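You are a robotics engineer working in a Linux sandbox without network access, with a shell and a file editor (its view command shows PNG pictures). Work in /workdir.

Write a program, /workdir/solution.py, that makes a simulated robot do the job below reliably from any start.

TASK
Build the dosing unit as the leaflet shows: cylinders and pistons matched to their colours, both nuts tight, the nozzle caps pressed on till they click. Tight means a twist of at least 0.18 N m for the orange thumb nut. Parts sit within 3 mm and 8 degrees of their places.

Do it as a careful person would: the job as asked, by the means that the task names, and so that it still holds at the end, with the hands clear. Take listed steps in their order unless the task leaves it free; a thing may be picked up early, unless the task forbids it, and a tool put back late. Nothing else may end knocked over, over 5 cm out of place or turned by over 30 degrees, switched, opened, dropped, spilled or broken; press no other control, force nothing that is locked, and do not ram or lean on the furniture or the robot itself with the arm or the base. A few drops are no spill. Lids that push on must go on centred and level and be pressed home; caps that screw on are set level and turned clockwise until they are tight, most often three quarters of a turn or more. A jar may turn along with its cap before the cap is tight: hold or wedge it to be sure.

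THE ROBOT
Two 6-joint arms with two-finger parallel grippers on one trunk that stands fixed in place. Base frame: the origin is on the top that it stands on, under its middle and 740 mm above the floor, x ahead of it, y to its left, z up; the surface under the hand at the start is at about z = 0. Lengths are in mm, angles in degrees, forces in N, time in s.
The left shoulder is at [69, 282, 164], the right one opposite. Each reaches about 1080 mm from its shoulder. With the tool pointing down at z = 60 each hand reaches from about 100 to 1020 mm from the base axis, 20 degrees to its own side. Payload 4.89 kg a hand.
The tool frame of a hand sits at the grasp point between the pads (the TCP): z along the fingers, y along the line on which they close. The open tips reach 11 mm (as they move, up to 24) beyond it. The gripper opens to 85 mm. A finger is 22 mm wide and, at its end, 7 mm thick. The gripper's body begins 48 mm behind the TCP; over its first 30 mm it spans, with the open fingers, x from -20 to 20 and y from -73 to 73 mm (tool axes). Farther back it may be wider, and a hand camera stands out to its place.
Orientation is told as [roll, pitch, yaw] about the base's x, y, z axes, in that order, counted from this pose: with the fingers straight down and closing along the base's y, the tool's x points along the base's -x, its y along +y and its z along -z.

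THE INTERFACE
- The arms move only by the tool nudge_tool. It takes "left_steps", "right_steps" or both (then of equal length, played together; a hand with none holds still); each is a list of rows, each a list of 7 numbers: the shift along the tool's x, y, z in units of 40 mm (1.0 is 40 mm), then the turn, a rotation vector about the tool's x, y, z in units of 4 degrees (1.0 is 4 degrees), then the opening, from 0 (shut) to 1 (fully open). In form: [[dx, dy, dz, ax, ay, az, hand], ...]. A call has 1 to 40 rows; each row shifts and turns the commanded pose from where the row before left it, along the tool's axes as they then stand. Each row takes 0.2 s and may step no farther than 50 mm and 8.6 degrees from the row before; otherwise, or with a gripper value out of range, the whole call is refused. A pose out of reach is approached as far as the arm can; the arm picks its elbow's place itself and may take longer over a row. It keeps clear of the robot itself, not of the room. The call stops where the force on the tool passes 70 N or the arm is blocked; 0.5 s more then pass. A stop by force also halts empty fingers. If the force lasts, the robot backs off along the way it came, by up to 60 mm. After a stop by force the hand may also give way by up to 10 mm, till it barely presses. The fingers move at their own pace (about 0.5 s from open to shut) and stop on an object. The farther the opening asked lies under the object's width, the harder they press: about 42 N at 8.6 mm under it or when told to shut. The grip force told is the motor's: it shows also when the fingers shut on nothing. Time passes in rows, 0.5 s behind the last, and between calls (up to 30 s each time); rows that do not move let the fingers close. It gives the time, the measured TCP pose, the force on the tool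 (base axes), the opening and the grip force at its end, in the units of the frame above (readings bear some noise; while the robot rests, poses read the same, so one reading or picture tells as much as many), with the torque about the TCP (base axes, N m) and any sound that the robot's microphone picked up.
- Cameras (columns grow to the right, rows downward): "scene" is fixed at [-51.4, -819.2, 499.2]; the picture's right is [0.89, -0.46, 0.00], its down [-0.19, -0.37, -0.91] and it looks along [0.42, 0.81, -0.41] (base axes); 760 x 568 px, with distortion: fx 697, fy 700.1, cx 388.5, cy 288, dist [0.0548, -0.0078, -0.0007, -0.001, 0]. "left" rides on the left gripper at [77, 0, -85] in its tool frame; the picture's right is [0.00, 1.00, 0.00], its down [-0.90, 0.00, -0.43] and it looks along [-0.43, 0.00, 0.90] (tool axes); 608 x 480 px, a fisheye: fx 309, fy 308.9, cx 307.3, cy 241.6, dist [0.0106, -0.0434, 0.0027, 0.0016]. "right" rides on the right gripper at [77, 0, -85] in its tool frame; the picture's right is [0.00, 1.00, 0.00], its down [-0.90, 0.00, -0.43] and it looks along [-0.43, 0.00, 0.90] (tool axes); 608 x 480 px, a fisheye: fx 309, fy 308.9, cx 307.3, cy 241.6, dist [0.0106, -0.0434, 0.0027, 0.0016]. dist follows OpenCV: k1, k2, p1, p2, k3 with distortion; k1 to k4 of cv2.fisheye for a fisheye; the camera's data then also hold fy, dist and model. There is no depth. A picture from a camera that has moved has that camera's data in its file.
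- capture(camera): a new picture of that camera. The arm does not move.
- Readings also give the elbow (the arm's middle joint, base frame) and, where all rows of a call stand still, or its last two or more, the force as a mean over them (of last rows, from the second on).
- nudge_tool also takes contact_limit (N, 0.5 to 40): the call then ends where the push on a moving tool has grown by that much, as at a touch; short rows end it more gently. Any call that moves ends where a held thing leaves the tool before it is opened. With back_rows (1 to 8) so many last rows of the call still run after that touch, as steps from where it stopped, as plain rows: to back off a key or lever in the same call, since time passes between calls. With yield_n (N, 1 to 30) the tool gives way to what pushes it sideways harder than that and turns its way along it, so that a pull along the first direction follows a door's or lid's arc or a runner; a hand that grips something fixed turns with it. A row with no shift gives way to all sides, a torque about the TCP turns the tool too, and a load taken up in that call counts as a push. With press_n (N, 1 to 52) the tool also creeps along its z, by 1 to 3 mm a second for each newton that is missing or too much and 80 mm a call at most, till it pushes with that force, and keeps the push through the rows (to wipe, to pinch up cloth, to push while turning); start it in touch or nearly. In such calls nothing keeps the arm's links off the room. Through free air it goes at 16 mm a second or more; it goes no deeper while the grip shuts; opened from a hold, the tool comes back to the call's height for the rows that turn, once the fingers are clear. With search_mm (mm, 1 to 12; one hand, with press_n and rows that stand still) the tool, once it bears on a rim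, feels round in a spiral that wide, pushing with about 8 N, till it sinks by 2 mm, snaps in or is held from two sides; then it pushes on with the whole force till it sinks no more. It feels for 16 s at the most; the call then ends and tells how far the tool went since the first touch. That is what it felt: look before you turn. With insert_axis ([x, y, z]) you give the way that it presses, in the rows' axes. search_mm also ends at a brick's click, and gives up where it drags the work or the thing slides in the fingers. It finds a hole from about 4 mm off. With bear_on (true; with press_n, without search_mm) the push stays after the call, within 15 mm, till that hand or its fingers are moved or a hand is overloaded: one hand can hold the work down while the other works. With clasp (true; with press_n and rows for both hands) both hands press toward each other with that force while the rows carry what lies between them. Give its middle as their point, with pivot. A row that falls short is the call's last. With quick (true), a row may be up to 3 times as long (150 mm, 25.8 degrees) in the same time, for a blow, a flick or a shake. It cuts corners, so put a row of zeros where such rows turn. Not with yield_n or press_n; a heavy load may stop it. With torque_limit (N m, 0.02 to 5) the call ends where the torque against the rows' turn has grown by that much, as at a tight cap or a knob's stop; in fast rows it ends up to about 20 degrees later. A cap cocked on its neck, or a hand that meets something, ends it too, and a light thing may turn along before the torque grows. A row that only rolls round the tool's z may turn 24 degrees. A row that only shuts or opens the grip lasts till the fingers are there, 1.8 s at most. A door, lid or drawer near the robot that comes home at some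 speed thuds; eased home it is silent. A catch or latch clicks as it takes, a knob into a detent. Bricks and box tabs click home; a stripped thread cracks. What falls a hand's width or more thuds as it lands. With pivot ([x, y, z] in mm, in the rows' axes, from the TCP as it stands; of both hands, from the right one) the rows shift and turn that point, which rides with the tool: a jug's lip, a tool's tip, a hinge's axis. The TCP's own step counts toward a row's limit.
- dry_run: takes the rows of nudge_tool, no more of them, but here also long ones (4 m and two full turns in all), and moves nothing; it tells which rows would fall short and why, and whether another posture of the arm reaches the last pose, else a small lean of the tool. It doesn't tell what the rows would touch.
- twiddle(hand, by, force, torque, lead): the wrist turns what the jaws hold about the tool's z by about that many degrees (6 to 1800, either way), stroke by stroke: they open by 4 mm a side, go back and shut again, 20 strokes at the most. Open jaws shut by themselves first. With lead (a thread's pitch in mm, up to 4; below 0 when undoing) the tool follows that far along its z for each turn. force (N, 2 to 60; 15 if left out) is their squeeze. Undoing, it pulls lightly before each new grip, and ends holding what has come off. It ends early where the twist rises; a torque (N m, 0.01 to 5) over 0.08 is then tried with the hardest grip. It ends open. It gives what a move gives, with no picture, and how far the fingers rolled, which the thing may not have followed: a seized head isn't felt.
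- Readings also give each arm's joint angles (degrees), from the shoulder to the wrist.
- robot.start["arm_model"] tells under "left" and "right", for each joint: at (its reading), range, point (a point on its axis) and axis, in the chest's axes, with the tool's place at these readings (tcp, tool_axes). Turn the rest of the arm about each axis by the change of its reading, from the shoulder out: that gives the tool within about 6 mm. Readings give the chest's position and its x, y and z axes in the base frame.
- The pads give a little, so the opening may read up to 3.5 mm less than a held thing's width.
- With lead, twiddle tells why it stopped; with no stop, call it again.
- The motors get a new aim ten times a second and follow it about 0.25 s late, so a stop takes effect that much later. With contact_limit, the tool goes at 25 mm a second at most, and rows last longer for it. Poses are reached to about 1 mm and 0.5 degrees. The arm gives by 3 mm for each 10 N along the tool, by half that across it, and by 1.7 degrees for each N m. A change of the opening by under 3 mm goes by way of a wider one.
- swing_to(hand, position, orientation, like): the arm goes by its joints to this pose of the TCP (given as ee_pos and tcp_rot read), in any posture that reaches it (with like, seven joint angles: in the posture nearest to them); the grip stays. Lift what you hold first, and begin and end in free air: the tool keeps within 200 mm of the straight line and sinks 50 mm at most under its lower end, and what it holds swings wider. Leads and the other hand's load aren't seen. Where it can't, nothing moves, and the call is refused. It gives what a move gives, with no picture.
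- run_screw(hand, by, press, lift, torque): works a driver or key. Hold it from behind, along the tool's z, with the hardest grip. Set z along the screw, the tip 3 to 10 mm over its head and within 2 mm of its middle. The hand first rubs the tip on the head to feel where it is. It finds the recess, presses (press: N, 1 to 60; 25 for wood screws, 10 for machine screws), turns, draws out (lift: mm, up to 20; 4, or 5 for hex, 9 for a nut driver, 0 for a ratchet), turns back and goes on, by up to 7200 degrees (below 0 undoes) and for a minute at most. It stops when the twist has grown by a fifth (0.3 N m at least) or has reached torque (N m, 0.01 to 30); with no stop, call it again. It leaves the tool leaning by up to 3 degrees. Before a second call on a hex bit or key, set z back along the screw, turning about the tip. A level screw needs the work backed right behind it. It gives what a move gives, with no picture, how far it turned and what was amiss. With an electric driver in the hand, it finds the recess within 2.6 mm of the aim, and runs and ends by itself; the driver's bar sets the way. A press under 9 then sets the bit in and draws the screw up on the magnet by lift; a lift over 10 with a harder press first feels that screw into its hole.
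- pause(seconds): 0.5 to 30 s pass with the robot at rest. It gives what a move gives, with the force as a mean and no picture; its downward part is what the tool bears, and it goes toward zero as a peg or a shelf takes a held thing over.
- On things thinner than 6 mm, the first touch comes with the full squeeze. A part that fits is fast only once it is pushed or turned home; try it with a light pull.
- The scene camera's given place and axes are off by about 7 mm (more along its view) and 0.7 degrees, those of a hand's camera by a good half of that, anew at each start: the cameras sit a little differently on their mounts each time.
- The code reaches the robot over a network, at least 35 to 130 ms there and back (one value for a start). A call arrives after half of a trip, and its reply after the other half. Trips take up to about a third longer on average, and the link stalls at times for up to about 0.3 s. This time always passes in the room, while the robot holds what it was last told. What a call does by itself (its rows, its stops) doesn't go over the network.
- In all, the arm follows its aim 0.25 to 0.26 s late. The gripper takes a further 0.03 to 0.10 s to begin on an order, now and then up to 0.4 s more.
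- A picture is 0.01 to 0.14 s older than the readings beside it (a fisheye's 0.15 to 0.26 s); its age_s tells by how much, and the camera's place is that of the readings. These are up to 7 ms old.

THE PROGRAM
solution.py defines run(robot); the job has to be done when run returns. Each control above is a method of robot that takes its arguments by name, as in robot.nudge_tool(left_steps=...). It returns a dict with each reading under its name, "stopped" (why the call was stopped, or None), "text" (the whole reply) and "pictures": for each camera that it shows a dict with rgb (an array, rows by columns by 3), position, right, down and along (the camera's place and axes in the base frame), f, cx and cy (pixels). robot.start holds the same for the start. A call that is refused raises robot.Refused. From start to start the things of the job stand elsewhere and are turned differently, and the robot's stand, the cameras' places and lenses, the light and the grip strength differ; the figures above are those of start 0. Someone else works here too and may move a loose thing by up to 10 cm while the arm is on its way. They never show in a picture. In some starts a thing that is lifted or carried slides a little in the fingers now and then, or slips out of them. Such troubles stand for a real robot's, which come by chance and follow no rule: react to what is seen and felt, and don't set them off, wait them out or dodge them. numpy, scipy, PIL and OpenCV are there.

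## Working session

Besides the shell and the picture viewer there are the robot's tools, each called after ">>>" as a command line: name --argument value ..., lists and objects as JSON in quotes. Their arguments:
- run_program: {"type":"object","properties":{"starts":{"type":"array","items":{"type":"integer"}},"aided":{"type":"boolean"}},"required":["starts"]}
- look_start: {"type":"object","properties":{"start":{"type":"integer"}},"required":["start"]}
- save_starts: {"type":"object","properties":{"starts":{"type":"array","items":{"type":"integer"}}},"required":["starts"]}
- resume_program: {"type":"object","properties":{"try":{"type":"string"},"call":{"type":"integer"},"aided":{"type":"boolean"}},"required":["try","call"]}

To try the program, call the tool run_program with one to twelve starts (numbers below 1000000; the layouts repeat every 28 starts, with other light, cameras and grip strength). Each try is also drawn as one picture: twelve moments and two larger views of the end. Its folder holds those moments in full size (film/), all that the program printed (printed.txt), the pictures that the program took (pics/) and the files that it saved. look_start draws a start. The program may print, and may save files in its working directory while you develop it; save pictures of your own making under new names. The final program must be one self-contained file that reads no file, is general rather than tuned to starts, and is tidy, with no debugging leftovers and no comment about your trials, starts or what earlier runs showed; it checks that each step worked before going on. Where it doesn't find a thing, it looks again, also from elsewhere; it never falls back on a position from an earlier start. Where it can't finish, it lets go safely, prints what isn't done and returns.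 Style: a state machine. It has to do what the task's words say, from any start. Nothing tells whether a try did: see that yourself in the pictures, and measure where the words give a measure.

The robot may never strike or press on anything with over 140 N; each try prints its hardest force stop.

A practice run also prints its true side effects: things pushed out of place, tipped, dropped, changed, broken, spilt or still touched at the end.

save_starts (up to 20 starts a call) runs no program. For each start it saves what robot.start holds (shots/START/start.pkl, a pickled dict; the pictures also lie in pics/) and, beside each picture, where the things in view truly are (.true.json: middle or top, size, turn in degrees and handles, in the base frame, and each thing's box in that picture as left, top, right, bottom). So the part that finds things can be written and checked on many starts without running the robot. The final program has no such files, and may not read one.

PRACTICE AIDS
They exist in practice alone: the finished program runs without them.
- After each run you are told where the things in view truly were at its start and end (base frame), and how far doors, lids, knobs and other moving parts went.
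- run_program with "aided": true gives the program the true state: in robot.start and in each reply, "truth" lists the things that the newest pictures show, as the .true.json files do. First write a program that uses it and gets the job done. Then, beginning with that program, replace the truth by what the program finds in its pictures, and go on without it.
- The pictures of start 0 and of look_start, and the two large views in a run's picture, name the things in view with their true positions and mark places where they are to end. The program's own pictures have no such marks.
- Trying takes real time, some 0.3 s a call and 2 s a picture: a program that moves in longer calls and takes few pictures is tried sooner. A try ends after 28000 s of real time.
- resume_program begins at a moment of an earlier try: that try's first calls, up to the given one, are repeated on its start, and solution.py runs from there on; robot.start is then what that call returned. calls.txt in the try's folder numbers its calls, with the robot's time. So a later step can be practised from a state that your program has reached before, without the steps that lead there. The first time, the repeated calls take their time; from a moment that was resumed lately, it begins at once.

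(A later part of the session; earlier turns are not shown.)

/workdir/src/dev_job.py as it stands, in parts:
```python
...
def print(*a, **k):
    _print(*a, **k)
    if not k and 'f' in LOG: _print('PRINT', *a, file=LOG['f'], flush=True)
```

```bash
cd /workdir && cat src/m0_geometry.py src/m3_shapes.py
```

```text
"""Builds the dosing unit: cylinders, pistons, drive bar, thumb nuts, nozzles and caps.

Lengths are in mm and angles in degrees. A pose is a 4 x 4 matrix in the robot's base frame.
"""
import collections
import functools

import cv2
import numpy as np
from scipy import ndimage
from scipy.optimize import least_squares
from scipy.spatial.transform import Rotation

# ---------------------------------------------------------------- geometry

X, Y, Z = np.eye(3)
TOOL_DOWN = np.diag([-1.0, 1.0, -1.0])


def norm(v):
    return np.linalg.norm(v, axis=-1)


def unit(v):
    return v / np.maximum(norm(v), 1e-9)[..., None]


def heading(angle):
    """The level direction at this angle from the base's x."""
    return np.array([np.cos(np.radians(angle)), np.sin(np.radians(angle)), 0.0])


def bearing(v):
    return float(np.degrees(np.arctan2(v[1], v[0])))


def angle_between(a, b):
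    return float(np.degrees(np.arccos(np.clip(unit(a) @ unit(b), -1, 1))))


def rotation(vector):
    return cv2.Rodrigues(np.radians(np.asarray(vector, float)))[0]


def rotation_vector(matrix):
    return Rotation.from_matrix(matrix).as_rotvec(degrees=True)


def pose(place=(0, 0, 0), axes=np.eye(3)):
    result = np.eye(4)
    result[:3, :3], result[:3, 3] = axes, place
    return result


def inverse(frame):
    return pose(-frame[:3, :3].T @ frame[:3, 3], frame[:3, :3].T)


def carry(frame, points):
    """Points given in a frame, told in that frame's parent."""
    return np.asarray(points, float) @ frame[:3, :3].T + frame[:3, 3]


def shifted(frame, by):
    return pose(frame[:3, 3] + by, frame[:3, :3])


def pointing_down(place, yaw):
    """The tool pose with the fingers straight down and the camera looking along yaw."""
    return pose(place, rotation(Z * yaw) @ TOOL_DOWN)


def across(axis):
    """Two directions square to an axis and to each other."""
    first = unit(np.cross(axis, X if abs(axis[2]) > 0.7 else Z))
    return first, np.cross(axis, first)


def circle(centre, axis, radius, count=36):
    """Points on a circle, and the outward direction at each."""
    first, second = across(axis)
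    turn = (np.arange(count)[:, None] + 0.5) * 2 * np.pi / count
    outward = np.cos(turn) * first + np.sin(turn) * second
    return centre + radius * outward, outward


def lattice(*ranges):
    return np.stack(np.meshgrid(*ranges, indexing='ij'), -1).reshape(-1, len(ranges))


# ---------------------------------------------------------------- the arms' build

ARM_FOOT = np.array([60.0, -420.0, 164.0])  # of the right arm; the left is its mirror image
UPPER_ARM, FOREARM, WRIST_DROP, WRIST_SIDE, TOOL_LENGTH = 425.0, 392.0, 100.0, 134.0, 242.0
JOINT_LOW = np.array([-165, -90, 12, -60, 14, -171])
JOINT_HIGH = np.array([165, 107, 159, 268, 146, 171])
MIRROR = {'right': np.eye(4), 'left': np.diag([1.0, -1.0, 1.0, 1.0])}
FLANGE = np.array([[-1.0, 0, 0], [0, 0, 1], [0, 1, 0]])


def link_frames(joints):
    """Frames of the right arm at its shoulder, elbow, first wrist joint and tool."""
    swing = rotation(Z * joints[0])
    upper = swing @ rotation(Y * joints[1])
    fore = upper @ rotation(Y * joints[2])
    wrist = fore @ rotation(-Y * joints[3])
    tool = wrist @ rotation(-X * joints[4]) @ rotation(Y * joints[5]) @ FLANGE
    elbow = ARM_FOOT + UPPER_ARM * upper[:, 2]
    hand = elbow + FOREARM * fore[:, 2]
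    tcp = hand + wrist @ [WRIST_DROP, WRIST_SIDE, 0] + TOOL_LENGTH * tool[:, 2]
    return pose(ARM_FOOT, upper), pose(elbow, fore), pose(hand, wrist), pose(tcp, tool)


def tool_pose(side, joints):
    return MIRROR[side] @ link_frames(joints)[3] @ MIRROR[side]


def solve_joints(side, tool, slack=0):
    """The joint angles, elbow up, that give this tool pose; None if out of reach."""
    tool = MIRROR[side] @ tool @ MIRROR[side]
    wrist = tool[:3, 3] - TOOL_LENGTH * tool[:3, 2] - ARM_FOOT
    if norm(wrist[:2]) < WRIST_SIDE + 25:
        return None
    swing = np.arctan2(wrist[1], wrist[0]) - np.arcsin(WRIST_SIDE / norm(wrist[:2]))
    back = rotation(-Z * np.degrees(swing))
    axes = back @ tool[:3, :3]
    pitch = np.arctan2(-axes[0, 2], -axes[2, 2])
    drop = np.array([np.cos(pitch), 0, -np.sin(pitch)])
    out, _, up = back @ wrist - WRIST_DROP * drop
    bend = (out ** 2 + up ** 2 - UPPER_ARM ** 2 - FOREARM ** 2) / (2 * UPPER_ARM * FOREARM)
    if abs(bend) > 1:
        return None
    elbow = np.arccos(bend)
    lift = np.arctan2(out, up) - np.arctan2(FOREARM * np.sin(elbow), UPPER_ARM + FOREARM * bend)
    joints = np.degrees([swing, lift, elbow, lift + elbow - pitch,
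                         np.arccos(np.clip(axes[1, 2], -1, 1)),
                         np.arctan2(drop @ axes[:, 1], -drop @ axes[:, 0])])
    return joints if (joints > JOINT_LOW - slack).all() and (joints < JOINT_HIGH + slack).all() else None


def finger_reach(gap):
    """How far the fingertips reach beyond the TCP."""
    return np.sqrt(57.0 ** 2 - (gap / 2 - 6.5) ** 2) - 33.0


def beads(start, end, radius, count):
    return np.c_[np.linspace(start, end, count), np.full(count, float(radius))]


@functools.lru_cache(None)
def finger_spheres(gap):
    """The fingers and their links as spheres (x, y, z, radius) in the tool's frame."""
    pad, tip = gap / 2, finger_reach(gap)
    elbow = np.interp(gap, [0, 25, 47, 85], [58, 62, 64, 65]), np.interp(gap, [0, 25, 47, 85], [-62, -70, -75, -89])
    rows = [beads((x, pad + 0.7, tip - 0.7), (x, pad + 6.3, tip - 0.7), 0.7, 2) for x in (-10, 10)]
    for x in (-7.5, -2.5, 2.5, 7.5):
        rows.append(beads((x, pad + 3.5, tip - 3.5), (x, pad + 3.5, tip - 36), 3.6, 8))
        rows.append(beads((0.85 * x, pad + 10, tip - 8.5), (0.85 * x, pad + 10, tip - 36), 3.6, 7))
    for x in (-9, 0, 9):
        rows.append(beads((x, pad + 8, tip - 43), (x, pad + 27, tip - 48), 8, 4))
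        rows.append(beads((x, pad + 27, tip - 48), (x, *elbow), 8, 7)[1:])
    for x in (-13, 0, 13):
        rows.append(beads((x, pad + 7, tip - 50), (x, 13, -78), 8, 6))
    finger = np.concatenate(rows)
    return np.r_[finger, finger * [1, -1, 1, 1]]


PALM = np.concatenate([beads((0, -8, -68), (0, 8, -68), 22, 2), beads((0, -21, -86), (0, 21, -86), 23, 3)])
HAND_BODY = np.concatenate([
    PALM, np.c_[circle(-113 * Z, Z, 25, 8)[0], np.full(8, 17.0)],
    beads((0, 0, -138), (0, 0, -262), 46, 6),
    beads((-43, -7, -96), (-43, 7, -96), 20, 2), beads((-43, -7, -113), (-43, 7, -113), 20, 2),
    beads((77, -10, -99), (77, 10, -99), 20, 2), beads((88, -10, -94), (88, 10, -94), 20, 2),
    beads((45, 0, -121), (60, 0, -114), 12, 2)])
LINKS = (np.concatenate([beads((0, 60, 0), (0, 150, 0), 68, 3), beads((0, 138, 60), (0, 138, 370), 56, 7),
                         beads((0, -10, UPPER_ARM), (0, 150, UPPER_ARM), 70, 4)]),
         beads((0, 7, 60), (0, 7, FOREARM - 40), 50, 8),
         np.concatenate([beads((0, -20, 0), (0, WRIST_SIDE, 0), 52, 5),
                         beads((-20, WRIST_SIDE, 0), (WRIST_DROP, WRIST_SIDE, 0), 52, 4)]))


def carry_spheres(frame, spheres):
    return np.c_[carry(frame, spheres[:, :3]), spheres[:, 3]]


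def link_spheres(side, joints):
    """An arm from its shoulder to its wrist as spheres in the base frame, shoulder first."""
    return np.concatenate([carry_spheres(MIRROR[side] @ frame, link) for frame, link in zip(link_frames(joints), LINKS)])


# ---------------------------------------------------------------- the parts' shapes

PAINT, OUTSIDE = 10, 11  # in a shape's portrait: its own colour, and what lies round it


def axial_frame(foot, axis):
    return pose(foot, np.transpose([*across(unit(axis)), unit(axis)]))


def box(frame, low, high):
    """A solid: its frame at its middle, its half sizes, and whether it is round."""
    low, high = np.array(low, float), np.array(high, float)
    return frame @ pose((low + high) / 2), (high - low) / 2, False


def pillar(frame, x, y, low, high, radius):
    return frame @ pose((x, y, (low + high) / 2)), np.array([radius, radius, (high - low) / 2]), True


def pierce(starts, ways, radius):
    """How far rays go till they enter and leave an endless cylinder round z."""
    square = (ways[..., :2] ** 2).sum(-1) + 1e-12
    nearest = -(starts[..., :2] * ways[..., :2]).sum(-1) / square
    room = nearest ** 2 - ((starts[..., :2] ** 2).sum(-1) - radius ** 2) / square
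    half = np.sign(room) * np.sqrt(np.abs(room))
    return nearest - half, nearest + half


class Solids:
    """Boxes and cylinders to keep clear of."""

    def __init__(self, solids):
        frames, self.halves, self.round = (np.array(column) for column in zip(*solids))
        self.middles, self.axes = frames[:, None, :3, 3], frames[:, :3, :3]

    def distances(self, points, which=slice(None)):
        local = np.abs((points - self.middles[which]) @ self.axes[which])
        is_round = self.round[which, None]
        local[..., 0] = np.where(is_round, np.hypot(local[..., 0], local[..., 1]), local[..., 0])
        beyond = local - self.halves[which, None]
        beyond[..., 1] = np.where(is_round, -1e3, beyond[..., 1])
        return np.sqrt((np.maximum(beyond, 0) ** 2).sum(-1)) + np.minimum(beyond.max(-1), 0)

    def nearest(self, points):
        """Each of many points' distance from the nearest solid."""
        return np.concatenate([self.distances(some).min(0) for some in np.array_split(points, 1 + len(points) // 1000)])

    def clearance(self, spheres, enough=20.0):
        """The smallest gap between some spheres and the solids, up to a gap that is enough."""
        middle = spheres[:, :3].mean(0)
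        size = (norm(spheres[:, :3] - middle) + spheres[:, 3]).max()
        near = self.distances(middle[None])[:, 0] < size + enough
        return min(enough, (self.distances(spheres[:, :3], near) - spheres[:, 3]).min()) if near.any() else enough

    def cast(self, origin, rays):
        """How far each ray from a point goes till it meets a solid; inf if it meets none."""
        depth = np.full(len(rays), np.inf)
        for middle, axes, half, is_round in zip(self.middles[:, 0], self.axes, self.halves, self.round):
            room = norm(middle - origin) ** 2 - half @ half
            near = np.flatnonzero(rays @ (middle - origin) > (np.sqrt(room) if room > 0 else -np.inf))
            start, ways = (origin - middle) @ axes, rays[near] @ axes + 1e-9
            ends = (-half - start) / ways, (half - start) / ways
            enter, leave = np.minimum(*ends).max(1), np.maximum(*ends).min(1)
            if is_round:
                first, last = pierce(start, ways, half[0])
                enter, leave = np.maximum(enter, first), np.minimum(leave, last)
            depth[near] = np.minimum(depth[near], np.where((enter < leave) & (enter > 0), enter, np.inf))
        return depth

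    def hide(self, point, eye):
        """Whether a solid stands between a point and an eye."""
        return self.cast(eye, unit(point - eye)[None])[0] < norm(point - eye) - 6


class Shape:
    """A round part as a stack of discs (from, to, radius, label), counted from its lower end."""

    def __init__(self, name, discs, key, lying, face_rings=()):
        self.name, self.discs, self.face_rings = name, np.array(discs, float), face_rings
        self.length = self.discs[-1, 1]
        low, high, self.radius, _ = self.discs[key]
        self.key_height = (low + high) / 2  # the middle of the disc that it is known and held by
        self.telling = [key] if self.discs[key, 3] == PAINT else range(len(discs))  # discs that must show
        self.lying = lying  # how steeply its axis rises when it lies on its side
        self.portraits = [np.array(part) for part in zip(*map(self.portrait, range(0, 181, 10)))]
        self.spheres = np.concatenate([beads(Z * (low + inset), Z * (high - inset), 1.25 * radius, 4)
                                       for low, high, radius, _ in self.discs if high - low > 2
                                       for inset in [min(0.7 * radius, (high - low) / 2)]])

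    def solids(self, frame):
        return [pillar(frame, 0, 0, low, high, radius) for low, high, radius, _ in self.discs if high - low > 2]

    def cast(self, starts, ways, shrink=0.0):
        """How far each ray goes to the shape's skin (inf if it misses), and the disc it meets."""
        low, high, radius = (self.discs[:, k, None] for k in range(3))
        first, last = pierce(starts, ways, radius - shrink)
        rise = ways[:, 2] + 1e-9
        ends = (low + shrink - starts[:, 2]) / rise, (high - shrink - starts[:, 2]) / rise
        enter, leave = np.maximum(first, np.minimum(*ends)), np.minimum(last, np.maximum(*ends))
        enter = np.where((enter < leave) & (leave > 0), enter, np.inf)
        return enter.min(0), enter.argmin(0)

    def portrait(self, angle):
        """Points that show from this angle to the axis, the labels that they should bear, and their discs."""
        toward = rotation(Y * angle) @ Z
        side = np.arange(-45, 45.1, 0.5)
        grid = lattice(side, side)
        starts = Z * self.length / 2 + grid @ [Y, np.cross(toward, Y)] + 100 * toward
        depth, disc = self.cast(starts, np.tile(-toward, (len(starts), 1)))
        hit = np.isfinite(depth).reshape(len(side), -1)
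        gap, nearest = ndimage.distance_transform_edt(~hit, 0.5, return_indices=True)
        depth = depth.reshape(hit.shape)[tuple(nearest)].ravel()
        points = starts - depth[:, None] * toward
        labels = self.discs[disc, 3].astype(int)
        for height, radius, label in self.face_rings:
            labels[(np.abs(points[:, 2] - height) < 0.01) & (norm(points[:, :2]) < radius)] = label
        labels[~hit.ravel()] = OUTSIDE
        mirroring = (labels == GREY) & (np.abs(points[:, 1]) > 0.6 * self.discs[disc, 2])
        inside = np.flatnonzero(ndimage.binary_erosion(hit).ravel() & ~mirroring)
        weight = 1 / np.sqrt(np.bincount(disc[inside])[disc[inside]])
        picks = np.searchsorted(np.cumsum(weight) / weight.sum(), (np.arange(64) + 0.5) / 64)
        outside = np.flatnonzero((gap > 1.5) & (gap < 3.6))
        chosen = np.r_[inside[picks], outside[np.linspace(0, len(outside) - 1, 40).astype(int)]]
        return points[chosen] - Z * self.key_height, labels[chosen], np.where(hit.ravel(), disc, -1)[chosen]

    def outline(self, view, frame):
        """The rims and sides that show in a view, as points and tangents in the shape's frame."""
        eye = carry(inverse(frame), view.origin)
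        rims = {(height, radius) for low, high, radius, _ in self.discs for height in (low, high)}
        points, tangents = [], []
        for height, radius in sorted(rims) + [ring[:2] for ring in self.face_rings]:
            rim, outward = circle(Z * height, Z, radius, int(8 + 2 * radius))
            points.append(rim)
            tangents.append(np.cross(Z, outward))
        for low, high, radius, _ in self.discs:
            if norm(eye[:2]) > 1.5 * radius:
                graze = np.degrees(np.arccos(radius / norm(eye[:2])))
                heights = np.arange(low + 1.5, high - 1, 2.0)[:, None]
                for turn in (graze, -graze):
                    points.append(radius * heading(bearing(eye) + turn) + heights * Z)
                    tangents.append(np.tile(Z, (len(heights), 1)))
        points, tangents = np.concatenate(points), np.concatenate(tangents)
        shows = np.isinf(self.cast(points, unit(eye - points), 0.1)[0])
        return points[shows], tangents[shows]

    def rest_height(self, axes):
        """The height of the key point over a floor that the shape touches."""
        rise = axes[..., 2, None]
        ends = self.discs[:, :2].ravel() - self.key_height
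        return (np.repeat(self.discs[:, 2], 2) * np.sqrt(np.clip(1 - rise ** 2, 0, 1)) - ends * rise).max(-1)


CYLINDER = Shape('cylinder', [(0, 1.5, 13.5, GREY), (1.5, 28.3, 14.9, GREY), (28.3, 50, 14.9, PAINT),
                              (50, 55.8, 14.9, GREY)], 2, 0, [(55.8, 6.5, GREY)])
PISTON = Shape('piston', [(0, 1.5, 4.5, GREY), (1.5, 47, 5.9, GREY), (47, 64.2, 10.9, PAINT), (64.2, 70.3, 3.5, GREY)],
               2, 6.2)
NUT = Shape('nut', [(0, 5.6, 8, GREY), (5.6, 17.8, 13.3, PAINT)], 1, 0, [(17.8, 8.1, GREY), (17.8, 3.1, GREY)])
NOZZLE = Shape('nozzle', [(0, 34, 2, GREY), (34, 50, 7.9, GREY), (50, 59, 3.9, GREY)], 1, 0)
CAP = Shape('cap', [(0, 0.8, 7, PAINT), (0.8, 14.8, 7.8, PAINT), (14.8, 16, 6.4, PAINT)], 1, 0, [(0, 4, DARK)])


class Slab:
    """A dark block with holes (x, y, radius): it lies along its frame's y, with its underside at z = 0."""

    def __init__(self, name, half_width, half_length, thickness, holes):
        self.name, self.radius, self.half_length, self.length, self.holes = name, half_width, half_length, thickness, holes
        self.key_height = thickness / 2
        self.spheres = np.concatenate([beads((x, 5 - half_length, self.key_height), (x, half_length - 5, self.key_height), 7, 23)
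                                       for x in (6 - half_width, half_width - 6)])

    def solids(self, frame):
        return [box(frame, (-self.radius, -self.half_length, 0), (self.radius, self.half_length, self.length))]

    def outline(self, view, frame):
        eye = carry(inverse(frame), view.origin)
        points, tangents = [], []
        for outward, along, half, span in ((X, Y, self.radius, self.half_length - 7), (Y, X, self.half_length, self.radius - 4)):
            steps = np.linspace(-span, span, max(12, int(span / 3)))[:, None]
            for side in (outward, -outward):
                height = 0.3 if eye @ side > half else self.length - 0.3
                points.append(side * half + steps * along + height * Z)
                tangents.append(np.tile(along, (len(steps), 1)))
        for x, y, radius in self.holes:
            rim, outward = circle(np.array([x, y, self.length]), Z, radius, 16)
            points.append(rim)
            tangents.append(np.cross(Z, outward))
        return np.concatenate(points), np.concatenate(tangents)


BAR = Slab('drive bar', 13, 112, 8, [(0, -POST_Y, 4.2), (0, -PITCH, 6), (0, 0, 6), (0, PITCH, 6), (0, POST_Y, 4.2)])
RACK = Slab('rack', 42, 70, 28, [])
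BAR_REST = 12.0  # the height at which the bar lies at first


class Part:
    """A part of the unit. Its frame is None while nobody knows where it is."""

    def __init__(self, shape, colour, frame=None, seat=None):
        self.shape, self.colour, self.frame, self.seat = shape, colour, frame, seat
        self.seated, self.tries = False, 0
        self.doubtful = False  # whether its frame rests on a weak match
        self.near_seat = False  # whether it has been lowered toward its seat
        self.failed = []  # the sides and holds that did not work with it
        self.bumps = []  # solids where the fingers met something on their way to it

    def __str__(self):
        return f'{COLOUR_NAMES[self.colour]} {self.shape.name}' if self.colour in COLOUR_NAMES else self.shape.name

    @property
    def painted(self):
        return self.colour not in (GREY, DARK)

    @property
    def axis(self):
        return self.frame[:3, 2]

    @property
    def rise(self):
        return round(90 - angle_between(self.axis, Z), 1)

    @property
    def key(self):
        return carry(self.frame, Z * self.shape.key_height)

    @property
    def summit(self):
        """A point just over the part's key point."""
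        return self.key + Z * min(self.shape.radius, self.shape.length)

    @property
    def solids(self):
        return [] if self.frame is None else self.shape.solids(self.frame)
```

```bash
cd /workdir && cat src/m4_finding.py; ls runs | tail -30; cat runs/018_start2805/log.txt | tail -40
```

```text
# ---------------------------------------------------------------- finding parts in pictures

BULK = OTHER  # grey that belongs to something too broad to be a nozzle
SLIGHT_MATCH, FAINT_MATCH, GOOD_MATCH, CLEAR_MATCH, SURE_MATCH = 0.2, 0.35, 0.5, 0.74, 0.88
USUAL_SHARE = 0.7  # of a part's outline that shows as edges
VERBOSE = False  # DEV


def agreement(colour):
    """How well each label seen (columns) bears out each label expected (rows)."""
    table = np.full((12, 10), -0.8)
    table[PAINT, [GREY, DARK, BULK, MAT]] = -0.3, 0.0, -0.3, -1
    table[GREY, [GREY, DARK, BULK, MAT]] = 1, 0.4, 0, -0.8
    table[DARK, [GREY, DARK, BULK]] = 0.5, 1, 0.5
    table[OUTSIDE] = 0.3
    table[OUTSIDE, MAT] = 1
    if colour == GREY:
        table[OUTSIDE, GREY] = -0.3
    else:
        table[[PAINT, GREY, DARK, OUTSIDE], colour] = 1, 0, 0, -1
    table[:, HIDDEN] = 0
    return table


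def mark_slim(view, known):
    """Gives a view labels for finding grey parts: known solids are hidden, and broad grey areas are bulk."""
    shape = view.labels.shape
    pixels = np.dstack(np.mgrid[0.5:shape[0]:2, 0.5:shape[1]:2][::-1])
    taken = np.isfinite(known.cast(view.origin, view.rays(pixels).reshape(-1, 3))).reshape(pixels.shape[:2])
    taken = cv2.dilate(cv2.resize(taken.astype(np.uint8), shape[::-1]), np.ones((3, 3))) > 0
    mat = (view.labels == MAT).astype(np.float32)
    weights = cv2.blur(mat, (41, 41))[..., None] + 1e-3
    contrast = np.log((view.image + 2) / (cv2.blur(view.image * mat[..., None], (41, 41)) / weights + 2))
    steel = (mat > 0) & (contrast[..., 0] - contrast[..., 2] + 0.3 * contrast[..., 1].clip(0) > 0.11)
    labels = np.where(steel, GREY, view.labels)
    grey = np.isin(labels, (GREY, DARK)) & ~taken
    pixels_per_mm = cv2.resize(view.focal[0] / norm(view.at_height(pixels[::4, ::4], 12) - view.origin), shape[::-1])
    view.girth = cv2.distanceTransform(grey.astype(np.uint8), cv2.DIST_L2, 5) / pixels_per_mm
    bulk = cv2.distanceTransform((view.girth < 13).astype(np.uint8), cv2.DIST_L2, 5) / pixels_per_mm < 14
    view.slim = np.where(taken, HIDDEN, np.where(grey & bulk, BULK, labels))


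def match(shape, colour, view, keys, axes):
    """How well a view shows a shape with its key point and axis at each of some guesses, up to 1."""
    toward = unit(view.origin - keys)
    rise = (toward * axes).sum(1)
    which = np.rint(np.degrees(np.arccos(np.clip(rise, -1, 1))) / 10).astype(int)
    front = unit(toward - rise[:, None] * axes + 1e-6)
    points, expected, discs = (column[which] for column in shape.portraits)
    points = keys[:, None] + points @ np.stack([front, np.cross(axes, front), axes], 1)
    seen = view.labels_at(points, view.slim if colour == GREY else None)
    marks, shown = agreement(colour)[expected, seen], seen != HIDDEN

    def mean(chosen):
        return (marks * chosen).sum(1) / np.maximum((shown & chosen).sum(1), 0.6 * chosen.sum(1) + 0.01)

    weakest = inside = mean(discs >= 0)
    for disc in shape.telling:
        weakest = np.where((discs == disc).sum(1) > 5, np.minimum(weakest, mean(discs == disc)), weakest)
    return 0.3 * inside + 0.35 * weakest + 0.35 * mean(discs < 0)


def witnesses(views, point, screens, most=5):
    """The nearest views that show a point."""
    found = []
    for view in sorted(views, key=lambda view: norm(view.origin - point)):
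        if (len(found) < most and unit(view.origin - point)[2] > 0.4
                and (view.labels_at(circle(point, Z, 10, 6)[0]) != HIDDEN).all()
                and not screens.hide(point, view.origin)):
            found.append(view)
    return found


def joint_match(shape, colour, views, keys, axes):
    marks = np.sort([match(shape, colour, view, keys, axes) for view in views], axis=0)
    return marks[max(0, len(views) - 3):].mean(0)


def seeds(view, colour):
    """Pixels where a part of this colour may be."""
    if colour == GREY:
        mask = (view.slim != BULK) & (view.girth > 3) & (view.girth == ndimage.maximum_filter(view.girth, 11))
        least = 1
    else:
        mask, least = view.labels == colour, 15
    _, _, stats, middles = cv2.connectedComponentsWithStats((mask & ~view.fingers).astype(np.uint8))
    return middles[1:][stats[1:, cv2.CC_STAT_AREA] >= least]


def slanted(turn, rise):
    turn, rise = np.radians(np.broadcast_arrays(turn, rise))
    return np.stack([np.cos(turn) * np.cos(rise), np.sin(turn) * np.cos(rise), np.sin(rise)], -1)


def attitudes(shape):
    """The ways that a shape may rest, as turn and rise of its axis: lying, on either end, leaning."""
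    ways = [lattice(np.arange(0, 360, 7.5 if shape is NOZZLE else 15), [shape.lying])]
    if shape is not NOZZLE:
        ways.append([[0, 90], [0, -90]])
    if shape.length > 30:
        ways.append(lattice(np.arange(0, 360, 30.0), [-65, -40, -20, 25, 45, 65]))
    return np.concatenate(ways)


def is_steady(shape, rise):
    return np.isin(rise, (90, -90, shape.lying))


def odds(shape, rise):
    """What is added to the match for the way that a shape rests: upright is likely, leaning is not."""
    return np.where(rise == 90, 0.08, np.where(is_steady(shape, rise), 0, -0.1))


def guesses_at(shape, colour, view, pixel, views, world):
    """A few guesses at a part near a pixel, each resting in another way, as (match, frame)."""
    ways = np.repeat(attitudes(shape), 3, axis=0)
    axes = slanted(*ways.T)
    heights = shape.rest_height(axes) + world.floor_at(view.at_height(pixel, PLATE_TOP + shape.radius))
    keys = view.at_height(pixel, heights[:, None])
    keys += unit((keys - view.origin) * [1, 1, 0]) * np.resize([0, 0.35, 0.8], len(keys))[:, None] * shape.radius
    bias = odds(shape, ways[:, 1])
    marks = match(shape, colour, view, keys, axes) + bias
    leaders = []
    for index in np.argsort(-marks):
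        key, (turn, rise) = keys[index], ways[index]
        if marks[index] < 0.15 or len(leaders) == 4:
            break
        if all(axes[index] @ axes[other] < 0.85 or ways[other, 1] != rise == shape.lying for other in leaders) and world.has_room(key):
            if is_steady(shape, rise) or world.props.clearance(carry_spheres(resting_frame(shape, key, turn, rise), shape.spheres)) < 5:
                leaders.append(index)
    random, found = np.random.default_rng(0), []
    for index in leaders:
        key, (turn, rise) = keys[index], ways[index]
        shown = witnesses(views, key + shape.radius * Z, world.screens)
        if not shown or joint_match(shape, colour, shown, key[None], axes[index, None])[0] < 0.05:
            continue
        floor = key[2] - shape.rest_height(axes[index])
        for spread in (3, 2.5, 1.8, 1.2, 0.7):
            noise = spread * random.normal(size=(60, 4))
            noise[0] = 0
            turns, rises = turn + 3 * noise[:, 2], rise + 3 * noise[:, 3] * ~is_steady(shape, rise)
            trials = np.c_[key[:2] + noise[:, :2], floor + shape.rest_height(slanted(turns, rises))]
            trial_marks = joint_match(shape, colour, shown, trials, slanted(turns, rises)) + bias[index]
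            pick = trial_marks.argmax()
            key, turn, rise = trials[pick], turns[pick], rises[pick]
            if spread < 2 and trial_marks[pick] < max([GOOD_MATCH] + [mark for mark, _ in found]) - 0.2:
                break
        else:
            found.append((trial_marks[pick], resting_frame(shape, key, turn, rise)))
    return found


def resting_frame(shape, key, turn, rise):
    axis = slanted(turn, rise)
    return axial_frame(key - axis * shape.key_height, axis)


def search(shape, colour, views, world):
    """All places where the views show such a part, best first, as (match, frame); the edges count toward the match."""
    guesses, found = [], []
    if colour == GREY:
        for view in views:
            mark_slim(view, world.known())
    for view in views:
        for pixel in seeds(view, colour):
            ray = view.rays(pixel)
            beside = [mark for mark, lead in guesses if norm(np.cross(lead.key - view.origin, ray)) < shape.radius + 2]
            if ray[2] > -0.45 or len(beside) > 7 or max(beside, default=0) > SURE_MATCH:
                continue
            if world.has_room(view.at_height(pixel, shape.radius)) or shape.length > 30:
                guesses += [(mark, Part(shape, colour, frame)) for mark, frame in guesses_at(shape, colour, view, pixel, views, world)
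                            if mark > GOOD_MATCH]
    for mark, lead in sorted(guesses, key=lambda guess: -guess[0]):
        if len(found) < 20 and all(norm(lead.frame[:3, 3] - frame[:3, 3]) > 6 for _, frame in found):
            share = refine(lead, witnesses(views, lead.summit, world.screens), world.screens)
            found.append((mark + share - USUAL_SHARE, lead.frame))
            log('      lead', lead, round(mark, 2), round(share, 2), lead.key, lead.axis) if VERBOSE else None  # DEV
    return sorted(found, key=lambda lead: -lead[0])


def search_slab(slab, floor, views, wall):
    """The match and frame of the likeliest place of a slab: a dark block with the mat along its sides."""
    xs, ys = np.arange(-40, wall - 40, 3.0), np.arange(-600, 600, 3.0)
    cells = lattice(xs, ys, [floor + slab.length - 2])
    dark, mat, count = np.zeros((3, len(cells)), np.float32)
    for view in views:
        sombre = np.isin(view.labels, (GREY, DARK)) & (view.image.max(2) < 115)
        seen = view.labels_at(cells, np.where(sombre, DARK, np.where(view.labels == DARK, GREY, view.labels)))
        good = (seen != HIDDEN) & (norm(cells[:, :2] - view.origin[:2]) < 0.9 * view.origin[2])
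        dark += good & (seen == DARK)
        mat += good & (seen == MAT)
        count += good
    dark, mat = ((votes / np.maximum(count, 1)).reshape(len(xs), len(ys)) for votes in (dark, mat))
    grid, best = 3.0 * np.mgrid[-43:44, -43:44].transpose(1, 2, 0), (-1, None)
    for yaw in np.arange(-90, 90, 2.5):
        side, along = (np.abs(grid @ rotation(Z * yaw)[:2, :2]) - (slab.radius, slab.half_length)).transpose(2, 0, 1)
        inside = (side < -1) & (along < 0)
        beside = (side > 4) & (side < 10) & (along < 0)
        ends = (side < 0) & (along > 3) & (along < 12)
        marks = (cv2.filter2D(dark, -1, 0.65 * inside / inside.sum() - 0.2 * ends / ends.sum())
                 + cv2.filter2D(mat, -1, 0.35 * beside / beside.sum() - 0.5 * inside / inside.sum()))
        if marks.max() > best[0]:
            best = marks.max(), level_frame(*cells[marks.argmax(), :2], floor, yaw)
    return best


def search_bar(views, world):
    """Places where the bar may lie, on its rest or on the mat, best first, as (match, frame)."""
    found = []
    for floor in (BAR_REST, 0):
        mark, frame = search_slab(BAR, floor, views, world.wall)
        lead = Part(BAR, DARK, frame)
        share = refine(lead, witnesses(views, lead.summit, world.screens), world.screens)
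        log('      bar lead', floor, round(mark, 2), round(share, 2), lead.key)  # DEV
        found.append((mark + share - USUAL_SHARE, lead.frame))
    return sorted(found, key=lambda lead: -lead[0])


def outline_among(shape, others):
    """An outline of a shape that leaves out what other solids or the fingers hide."""
    def outline(view, frame):
        points, tangents = shape.outline(view, frame)
        ways = carry(frame, points) - view.origin
        shown = (others.cast(view.origin, unit(ways)) > norm(ways) - 1) & (view.labels_at(view.origin + ways) != HIDDEN)
        return points[shown], tangents[shown]

    return outline


def refine(part, views, others, reaches=(4, 2, 1.5)):
    """Fits a part's frame to the edges in some views; gives the share of its outline that was found."""
    shape, key, turn, rise = part.shape, part.key, bearing(part.axis), part.rise
    if isinstance(shape, Slab):
        old, doubt = part.frame, [5, 5, 2, 3, 1, 0.3]

        def locate(numbers):
            return old @ pose(numbers[:3], rotation(numbers[[4, 5, 3]]))
    else:
        floor = key[2] - shape.rest_height(part.axis)
        doubt = [5, 5, 10, 0.001 if is_steady(shape, rise) else 8]

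        def locate(numbers):
            way = turn + numbers[2], rise + numbers[3] * ~is_steady(shape, rise)
            return resting_frame(shape, np.r_[key[:2] + numbers[:2], floor + shape.rest_height(slanted(*way))], *way)

    numbers, share = fit_edges(views, outline_among(shape, others), locate, np.zeros(len(doubt)), doubt, reaches)
    part.frame = locate(numbers)
    return share


def recheck(part, views, world):
    """Corrects a loose part's frame by close views; tells whether the part is there."""
    shape, colour, others = part.shape, part.colour, world.known(part)
    if shape is BAR:
        return refine(part, views, others, (8, 4, 2, 1.5)) > 0.4
    if colour == GREY:
        for view in views:
            mark_slim(view, others)

    def rate(lead):
        share = refine(lead, views, others, (6, 3, 1.5))
        mark = joint_match(shape, colour, views, lead.key[None], lead.axis[None])[0] + odds(shape, lead.rise)
        log('recheck' if lead is part else '   other', lead, round(mark, 2), round(share, 2), lead.key, lead.axis) if lead is part or mark + share > best + 0.7 else None  # DEV
        return mark + share - USUAL_SHARE

    best = rate(part)
    if best < SURE_MATCH or shape.length < 30:
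        for _, frame in guesses_at(shape, colour, views[0], views[0].project(part.key), views, world):
            rival = Part(shape, colour, frame)
            mark = rate(rival)
            if mark > max(best + 0.02, CLEAR_MATCH):
                best, part.frame = mark, rival.frame
    return best > (FAINT_MATCH if part.doubtful else SLIGHT_MATCH)


def sight_shift(part, frame, shifts, views, others):
    """About which of some shifts fits a part's frame to some views; and the share of its outline that is then found."""
    shape, outline = part.shape, outline_among(part.shape, others)
    marks = [sharpness(views, outline, shifted(frame, shift)) for shift in shifts] - 0.003 * norm(shifts)
    if part.painted:
        keys = carry(frame, Z * shape.key_height) + shifts
        marks += 0.5 * joint_match(shape, part.colour, views, keys, np.tile(frame[:3, 2], (len(keys), 1)))
    return fit_edges(views, outline, lambda by: shifted(frame, by), shifts[marks.argmax()], [0.4, 0.4, 1.5], (3, 1.5))


def sight_slide(part, frame, ways, view, others):
    """How a held part has slid along one of some ways; None if it has not. Its distance from the camera counts little."""
    slide, share = sight_shift(part, frame, np.concatenate([ways * length for length in range(-8, 23)]), [view], others)
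    ray = unit(carry(view.tool, 15 * Z) - view.origin)
    log('   hold', part, slide, round(share, 2), round(norm(slide - 0.8 * (slide @ ray) * ray), 1)) if norm(slide - 0.8 * (slide @ ray) * ray) > 1.5 or share < 0.5 else None  # DEV
    return slide if share > 0.45 and norm(slide - 0.8 * (slide @ ray) * ray) > 1.8 else None


def sight_in_seat(part, views, world):
    """How high above its seat the views show a part; None if it is not there."""
    shape = part.shape
    heights = np.arange(0, min(20, SEATS[shape].mouth - SEATS[shape].home) + 1)
    shift, share = sight_shift(part, part.seat, heights[:, None] * Z, views, world.known(part))
    band = circle(carry(part.seat, shift + Z * shape.key_height), Z, 0.9 * shape.radius)[0]
    painted = any(np.mean(view.labels_at(band) == part.colour) > 0.2 for view in views)
    log('   seat', part, 'shift', shift, 'share', round(share, 2), painted)  # DEV
    return shift[2] if (painted and share > 0.5 if part.painted else share > 0.58) else None
015_start2809
015_start2810
015_start2811
015_start2812
015_start2813
016_start2813
017_start2814
017_start2815
017_start2816
017_start2817
017_start2818
017_start2819
017_start2820
017_start2821
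017_start2822
017_start2823
017_start2824
017_start2826
018_start2802
018_start2803
018_start2805
018_start2807
018_start2809
018_start2810
018_start2812
018_start2813
018_start2818
018_start2820
018_start2825
018_start2827
   lead nozzle 0.22 [ 504.18 -474.99    7.9 ] [ 0.76 -0.65  0.  ]
   lead nozzle 0.61 [ 502.05 -537.77    7.9 ] [-0.56  0.83  0.  ]
** find done t1361 call 427
== t1361 call 427 nozzle [ 502.05 -537.77    7.9 ] right c20 slant -45 g14/8 lift 15.0 to [ 357.04 -114.11   32.  ]
recheck nozzle 0.05 0.39 [ 501.63 -535.85    7.9 ] [-0.54  0.84  0.  ]
PRINT the nozzle is not where it was seen
** find done t1400 call 437
   lead nozzle 0.54 [456.1  -87.45  39.46] [-0.04  0.39  0.92]
   lead nozzle 0.53 [ 460.56 -100.63   16.85] [ 0.11 -0.45 -0.88]
   lead nozzle 0.49 [456.77 -86.13  37.36] [-0.    0.5   0.87]
   lead nozzle 0.46 [455.94 -79.86  17.43] [ 0.01  0.25 -0.97]
   lead nozzle 0.44 [456.35 -81.24  40.74] [-0.05 -0.29  0.96]
   lead nozzle 0.43 [456.51 -90.05  34.81] [-0.02  0.6   0.8 ]
   lead nozzle 0.42 [519.8  102.51   7.9 ] [ 0.07 -1.    0.  ]
   lead nozzle 0.41 [519.98  95.92   7.9 ] [ 0.08 -1.    0.  ]
   lead nozzle 0.39 [520.19  83.6    7.9 ] [0.03 1.   0.  ]
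   lead nozzle 0.37 [512.37 111.72  31.78] [-0.16 -0.67  0.72]
   lead nozzle 0.36 [521.61 143.48  11.7 ] [ 0.27  0.83 -0.49]
   lead nozzle 0.35 [ 406.71 -411.14    7.9 ] [ 0.27 -0.96  0.  ]
   lead nozzle 0.35 [520.11  89.59   7.9 ] [0.03 1.   0.  ]
   lead nozzle 0.32 [522.46  98.46   7.9 ] [0.09 1.   0.  ]
   lead nozzle 0.32 [ 407.33 -410.48    7.9 ] [ 0.04 -1.    0.  ]
   lead nozzle 0.31 [522.46  84.27   7.9 ] [ 0.14 -0.99  0.  ]
   lead nozzle 0.28 [522.22 148.09  15.25] [ 0.39  0.54 -0.74]
   lead nozzle 0.21 [520.97 142.09  13.51] [ 0.29  0.73 -0.61]
   lead nozzle 0.14 [-47.31 428.89   7.9 ] [0.64 0.77 0.  ]
   lead nozzle 0.07 [-56.19 416.02   7.9 ] [-0.88 -0.47  0.  ]
   (find took 9s cpu)
** find done t1443 call 459
** find done t1465 call 465
   lead nozzle 0.34 [462.01 -81.93   7.9 ] [-0.03 -1.    0.  ]
   lead nozzle 0.3 [523.7  146.62  15.67] [ 0.04  0.63 -0.78]
** find done t1492 call 472
   lead nozzle 0.64 [459.91 -91.31  33.38] [-0.14  0.63  0.76]
** find done t1513 call 478
PRINT no grip was found for the nozzle
   (choose took 13s cpu)
** find done t1546 call 485
PRINT Not done: nozzle, cap, cap, cap
** finish done t1551 call 486
```

```bash
cd /workdir && grep -n -v "^   lead\|^      " runs/018_start2805/log.txt | awk 'NR>60' | head -90; cat t_p.py
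```

```text
89:   seat nut shift [-0.43  0.51  0.43] share 0.82 True
93:** find done t705 call 203
95:** find done t721 call 209
96:== t721 call 209 nozzle [ 278.37 -359.59    7.9 ] right c17 slant -45 g14/8 lift 15.0 to [357.05 -60.11  32.  ]
97:recheck nozzle 1.0 0.62 [ 277.99 -360.05    7.9 ] [1.   0.05 0.  ]
98:insert nozzle nudge 0 0 height 15.5 lift 15.0 off [-0.14 -0.39] 
99:   seat nozzle shift [-0.15 -0.01  0.33] share 0.72 True
100:   (choose took 10s cpu)
101:== t751 call 223 nozzle [ 469.52 -316.67    7.9 ] right c5 slant 90 g14/8 lift 0.0 to [345.  227.    7.9]
102:recheck nozzle 0.9 0.75 [ 469.47 -316.73    7.9 ] [-0.62 -0.78  0.  ]
103:   hold nozzle [-0.06  0.77 -1.76] 0.44 0.6
104:insert nozzle nudge 0 0 height -0.1 lift 0.0 off [1.08 0.21] 
105:recheck nozzle -0.22 0.41 [344.63 185.48   7.9 ] [-0.06 -1.    0.  ]
107:== t790 call 238 nozzle [350.19 185.25   7.9 ] left c17 slant -45 g14/8 lift 15.0 to [357.07  -6.11  32.  ]
108:recheck nozzle 0.94 0.58 [350.68 185.21   7.9 ] [-0.01 -1.    0.  ]
109:insert nozzle nudge 0 0 height 14.8 lift 15.0 off [-1.08  0.39] 
110:   seat nozzle shift [-0.25  0.45  0.71] share 0.75 True
111:PRINT no grip was found for the nozzle
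112:   (choose took 12s cpu)
113:** find done t858 call 260
114:** find done t879 call 267
116:** find done t897 call 274
117:** find done t917 call 280
118:** find done t937 call 286
139:   (find took 10s cpu)
140:** find done t980 call 308
141:** find done t1010 call 315
142:** find done t1034 call 322
143:** find done t1058 call 329
144:** find done t1078 call 336
147:** find done t1103 call 343
162:   (find took 10s cpu)
163:** find done t1142 call 364
164:** find done t1166 call 370
166:** find done t1182 call 376
168:** find done t1206 call 383
169:PRINT no grip was found for the nozzle
170:   (choose took 11s cpu)
172:** find done t1238 call 390
173:== t1238 call 390 nozzle [ 467.02 -412.86    7.9 ] right c20 slant -55 g14/8 lift 15.0 to [ 357.04 -114.11   32.  ]
174:recheck nozzle 0.12 0.29 [ 467.83 -411.17    7.9 ] [-0.09  1.    0.  ]
175:   other nozzle 0.34 0.49 [ 471.23 -410.09    7.9 ] [-1.   -0.06  0.  ]
176:   other nozzle 0.33 0.55 [ 473.39 -408.16    7.9 ] [-1.   -0.07  0.  ]
177:   other nozzle 0.26 0.42 [ 462.54 -410.38    7.9 ] [0.99 0.11 0.  ]
178:PRINT the nozzle is not where it was seen
189:** find done t1262 call 398
191:** find done t1285 call 405
195:** find done t1312 call 413
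197:** find done t1330 call 419
198:   (choose took 10s cpu)
199:== t1330 call 419 nozzle [ 412.25 -410.81    7.9 ] right c3 slant 90 g14/8 lift 0.0 to [345.  227.    7.9]
200:recheck nozzle 0.16 0.34 [ 410.29 -411.79    7.9 ] [-0.85  0.52  0.  ]
201:   other nozzle 0.22 0.44 [ 407.26 -409.39    7.9 ] [ 0.35 -0.94  0.  ]
202:PRINT the nozzle is not where it was seen
206:** find done t1361 call 427
207:== t1361 call 427 nozzle [ 502.05 -537.77    7.9 ] right c20 slant -45 g14/8 lift 15.0 to [ 357.04 -114.11   32.  ]
208:recheck nozzle 0.05 0.39 [ 501.63 -535.85    7.9 ] [-0.54  0.84  0.  ]
209:PRINT the nozzle is not where it was seen
210:** find done t1400 call 437
231:   (find took 9s cpu)
232:** find done t1443 call 459
233:** find done t1465 call 465
236:** find done t1492 call 472
238:** find done t1513 call 478
239:PRINT no grip was found for the nozzle
240:   (choose took 13s cpu)
241:** find done t1546 call 485
242:PRINT Not done: nozzle, cap, cap, cap
243:** finish done t1551 call 486
import sys,glob,os,json
from util import *
# montage of pictures of a run: t_p.py run scale crop(x0,y0,x1,y1|-) calls...
d=glob.glob('runs/'+sys.argv[1]+'*')[0]; k=float(sys.argv[2]); box=None if sys.argv[3]=='-' else list(map(int,sys.argv[3].split(',')))
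M=[json.loads(l) for l in open(d+'/meta.jsonl')]
fs=sorted((f for f in glob.glob(d+'/pics/*.png') if not os.path.basename(f).startswith('000_')), key=lambda f:int(os.path.basename(f).split('_')[0]))
F={m['call']:(f,m) for f,m in zip(fs,M)}; ims=[]
for c in map(int,sys.argv[4:]):
    f,m=F[min(F,key=lambda n:abs(n-c))]; im=load(f)
    if box: im=im[box[1]:box[3],box[0]:box[2]]
    im=cv2.resize(im,None,fx=k,fy=k,interpolation=cv2.INTER_CUBIC); ims.append(label(im.copy(),f'{m["call"]} {m["tag"]}',s=.5))
n=max(1,min(len(ims),1300//ims[0].shape[1]))
while len(ims)%n: ims.append(ims[0]*0)
save('v/p.png',np.vstack([np.hstack(ims[i:i+n]) for i in range(0,len(ims),n)]))
```

```bash
cd /workdir && sed -n 1,32p runs/018_start2805/log.txt | grep -n -i "nozzle\|base"; python3 t_p.py 018_start2805 1 - 255 257 259 ; python3 - <<'E'
import json
for m in map(json.loads,open('runs/018_start2805/meta.jsonl')):
    if m['call'] in (255,257,259):
        for t in m['truth'] or []:
            if 'nozzle' in json.dumps(t): print(m['call'],t)
E
```

```text
17:   lead nozzle 1.0 [ 278.37 -359.59    7.9 ] [1.   0.04 0.  ]
18:   lead nozzle 0.96 [ 469.52 -316.67    7.9 ] [-0.62 -0.79  0.  ]
19:   lead nozzle 0.65 [ 467.42 -411.29    7.9 ] [-0.4   0.92  0.  ]
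20:   lead nozzle 0.57 [ 448.77 -293.32   26.83] [-0.47  0.64  0.6 ]
21:   lead nozzle 0.56 [ 409.63 -414.68    7.9 ] [-0.41  0.91  0.  ]
22:   lead nozzle 0.55 [ 473.63 -427.89    7.9 ] [ 0.37 -0.93  0.  ]
23:   lead nozzle 0.53 [ 473.23 -428.      7.9 ] [-0.62  0.79  0.  ]
24:   lead nozzle 0.47 [ 470.34 -414.97    7.9 ] [ 0.54 -0.84  0.  ]
25:   lead nozzle 0.42 [ 413.97 -424.45    7.9 ] [ 0.43 -0.9   0.  ]
26:   lead nozzle 0.42 [461.22 -77.72  17.43] [ 0.14  0.22 -0.97]
27:   lead nozzle 0.4 [ 414.42 -423.08    7.9 ] [-0.39  0.92  0.  ]
28:   lead nozzle 0.38 [457.21 -87.23  36.95] [-0.15  0.5   0.85]
29:   lead nozzle 0.37 [ 411.47 -419.45    7.9 ] [ 0.66 -0.75  0.  ]
30:   lead nozzle 0.33 [456.52 -85.12  40.6 ] [-0.16  0.26  0.95]
32:base [425.05 -60.13   0.  ] -0.013405252597753544 wall 744.0 strangers 14
```

View /workdir/v/p.png

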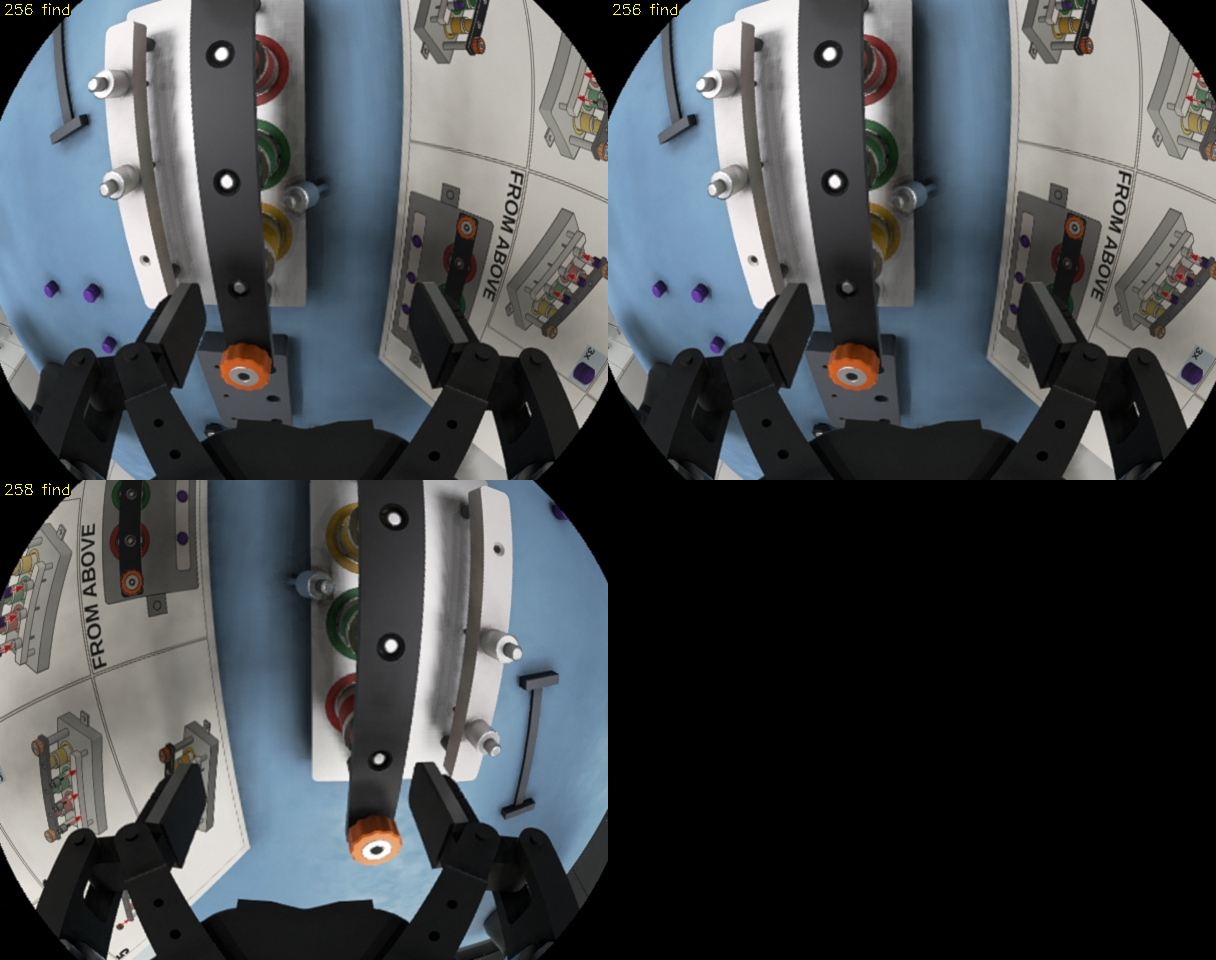

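```bash
cd /workdir && python3 - <<'E'
import json
last=None
for m in map(json.loads,open('runs/018_start2805/meta.jsonl')):
    for t in (m['truth'] or []):
        s=json.dumps(t)
        if 'nozzle' in s.lower() and 'cap' not in s.lower():
            p=t.get('middle') or t.get('top')
            if p and abs(p[0]-460)<30 and abs(p[1]+85)<40:
                k=(tuple(round(x) for x in p))
                if k!=last: print(m['call'],m['tag'],s[:300]); last=k
E
ls runs | grep -E "start(5|2805|33|61)$"; ls shots | head -40 | tr '\n' ' '; sed -n 1,12p runs/018_start2805/printed.txt
```

```text
012_start2805
015_start2805
018_start2805
0 1 10 1005 11 12 13 14 15 16 17 18 19 2 20 21 22 23 24 25 26 27 28 3 33 4 41 5 6 61 69 7 8 9 no grip was found for the nozzle
no grip was found for the nozzle
the nozzle is not where it was seen
the nozzle is not where it was seen
the nozzle is not where it was seen
no grip was found for the nozzle
Not done: nozzle, cap, cap, cap
```

```bash
cd /workdir && python3 - <<'E'
import json
M=[json.loads(l) for l in open('runs/018_start2805/meta.jsonl')]
print([(m['call'],m['side'][0],[round(x) for x in [r[3] for r in m['tool'][:3]]]) for m in M[:24]])
print(M[5]['truth'][:3] if M[5]['truth'] else None)
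E
ls runs/018_start2805 runs/015_start2805 2>/dev/null; tail -5 runs/015_start2805/log.txt; grep -n "nozzle" runs/015_start2805/log.txt | grep -v lead | head
```

```text
[(6, 'l', [330, 371, 329]), (8, 'l', [470, 339, 330]), (10, 'l', [470, 110, 330]), (12, 'l', [290, 92, 330]), (14, 'l', [210, 150, 330]), (16, 'l', [422, -57, 240]), (18, 'l', [421, -56, 150]), (20, 'l', [412, -56, 140]), (22, 'l', [422, -56, 150]), (24, 'l', [342, -56, 190]), (26, 'l', [342, -56, 330]), (29, 'r', [330, -369, 330]), (31, 'r', [469, -340, 330]), (33, 'r', [471, -110, 329]), (35, 'r', [290, -91, 330]), (37, 'r', [210, -150, 331]), (39, 'r', [418, -60, 241]), (41, 'r', [417, -59, 149]), (43, 'r', [409, -59, 140]), (45, 'r', [418, -59, 150]), (47, 'r', [338, -59, 190]), (49, 'r', [338, -59, 329]), (52, 'l', [335, 333, 111]), (57, 'l', [336, 334, 61])]
[{'name': 'red pump cylinder', 'centre': [322.0, 130.0, 28.0], 'size': [30.0, 30.0, 56.0], 'yaw': 153.0, 'tilt': 0, 'foot_top_z': [0.0, 56.0]}, {'name': 'red piston', 'centre': [324.0, -128.0, 36.0], 'size': [22.0, 22.0, 71.0], 'yaw': 11.0, 'tilt': 0, 'foot_top_z': [0.0, 71.0]}, {'name': 'filling nozzle', 'centre': [461.0, -85.0, 27.0], 'size': [16.0, 16.0, 59.0], 'yaw': -62.0, 'tilt': 25, 'foot_top_z': [-4.0, 59.0]}]
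runs/015_start2805:
calls.txt
film
film.png
log.txt
meta.jsonl
moves.txt
pics
printed.txt
solution.py

runs/018_start2805:
calls.txt
film
film.png
log.txt
meta.jsonl
moves.txt
pics
printed.txt
solution.py
   lead nozzle 0.21 [457.22 -89.98  35.28] [-0.05  0.58  0.81]
** find done t1113 call 392
PRINT the nozzle was not found
PRINT Not done: nozzle, cap, cap, cap
** finish done t1121 call 393
35:   nozzle (array([ 278.25, -360.66,    7.9 ]), array([1.  , 0.01, 0.  ]))
36:   nozzle (array([ 470.06, -317.2 ,    7.9 ]), array([-0.61, -0.8 ,  0.  ]))
37:   nozzle None
122:== t927 call 309 nozzle [ 278.25 -360.66    7.9 ] right c17 slant -45 g14/8 lift 15.0 to [357.04 -60.05  32.  ]
123:recheck nozzle 1.0 0.62 [ 277.02 -360.1     7.9 ] [1.   0.05 0.  ]
124:insert nozzle nudge [0. 0. 0.] height 16.8 lift 15.0 off [ 0.57 -0.8 ] 
125:   seat nozzle shift [ 0.35 -0.12  0.05] share 0.71 True
126:== t958 call 324 nozzle [ 497.65 -471.91    7.9 ] right c18 slant -45 g14/8 lift 15.0 to [ 357.06 -114.05   32.  ]
127:recheck nozzle 0.12 0.28 [ 496.61 -470.64    7.9 ] [-0.34  0.94  0.  ]
129:PRINT the nozzle is not where it was seen
```

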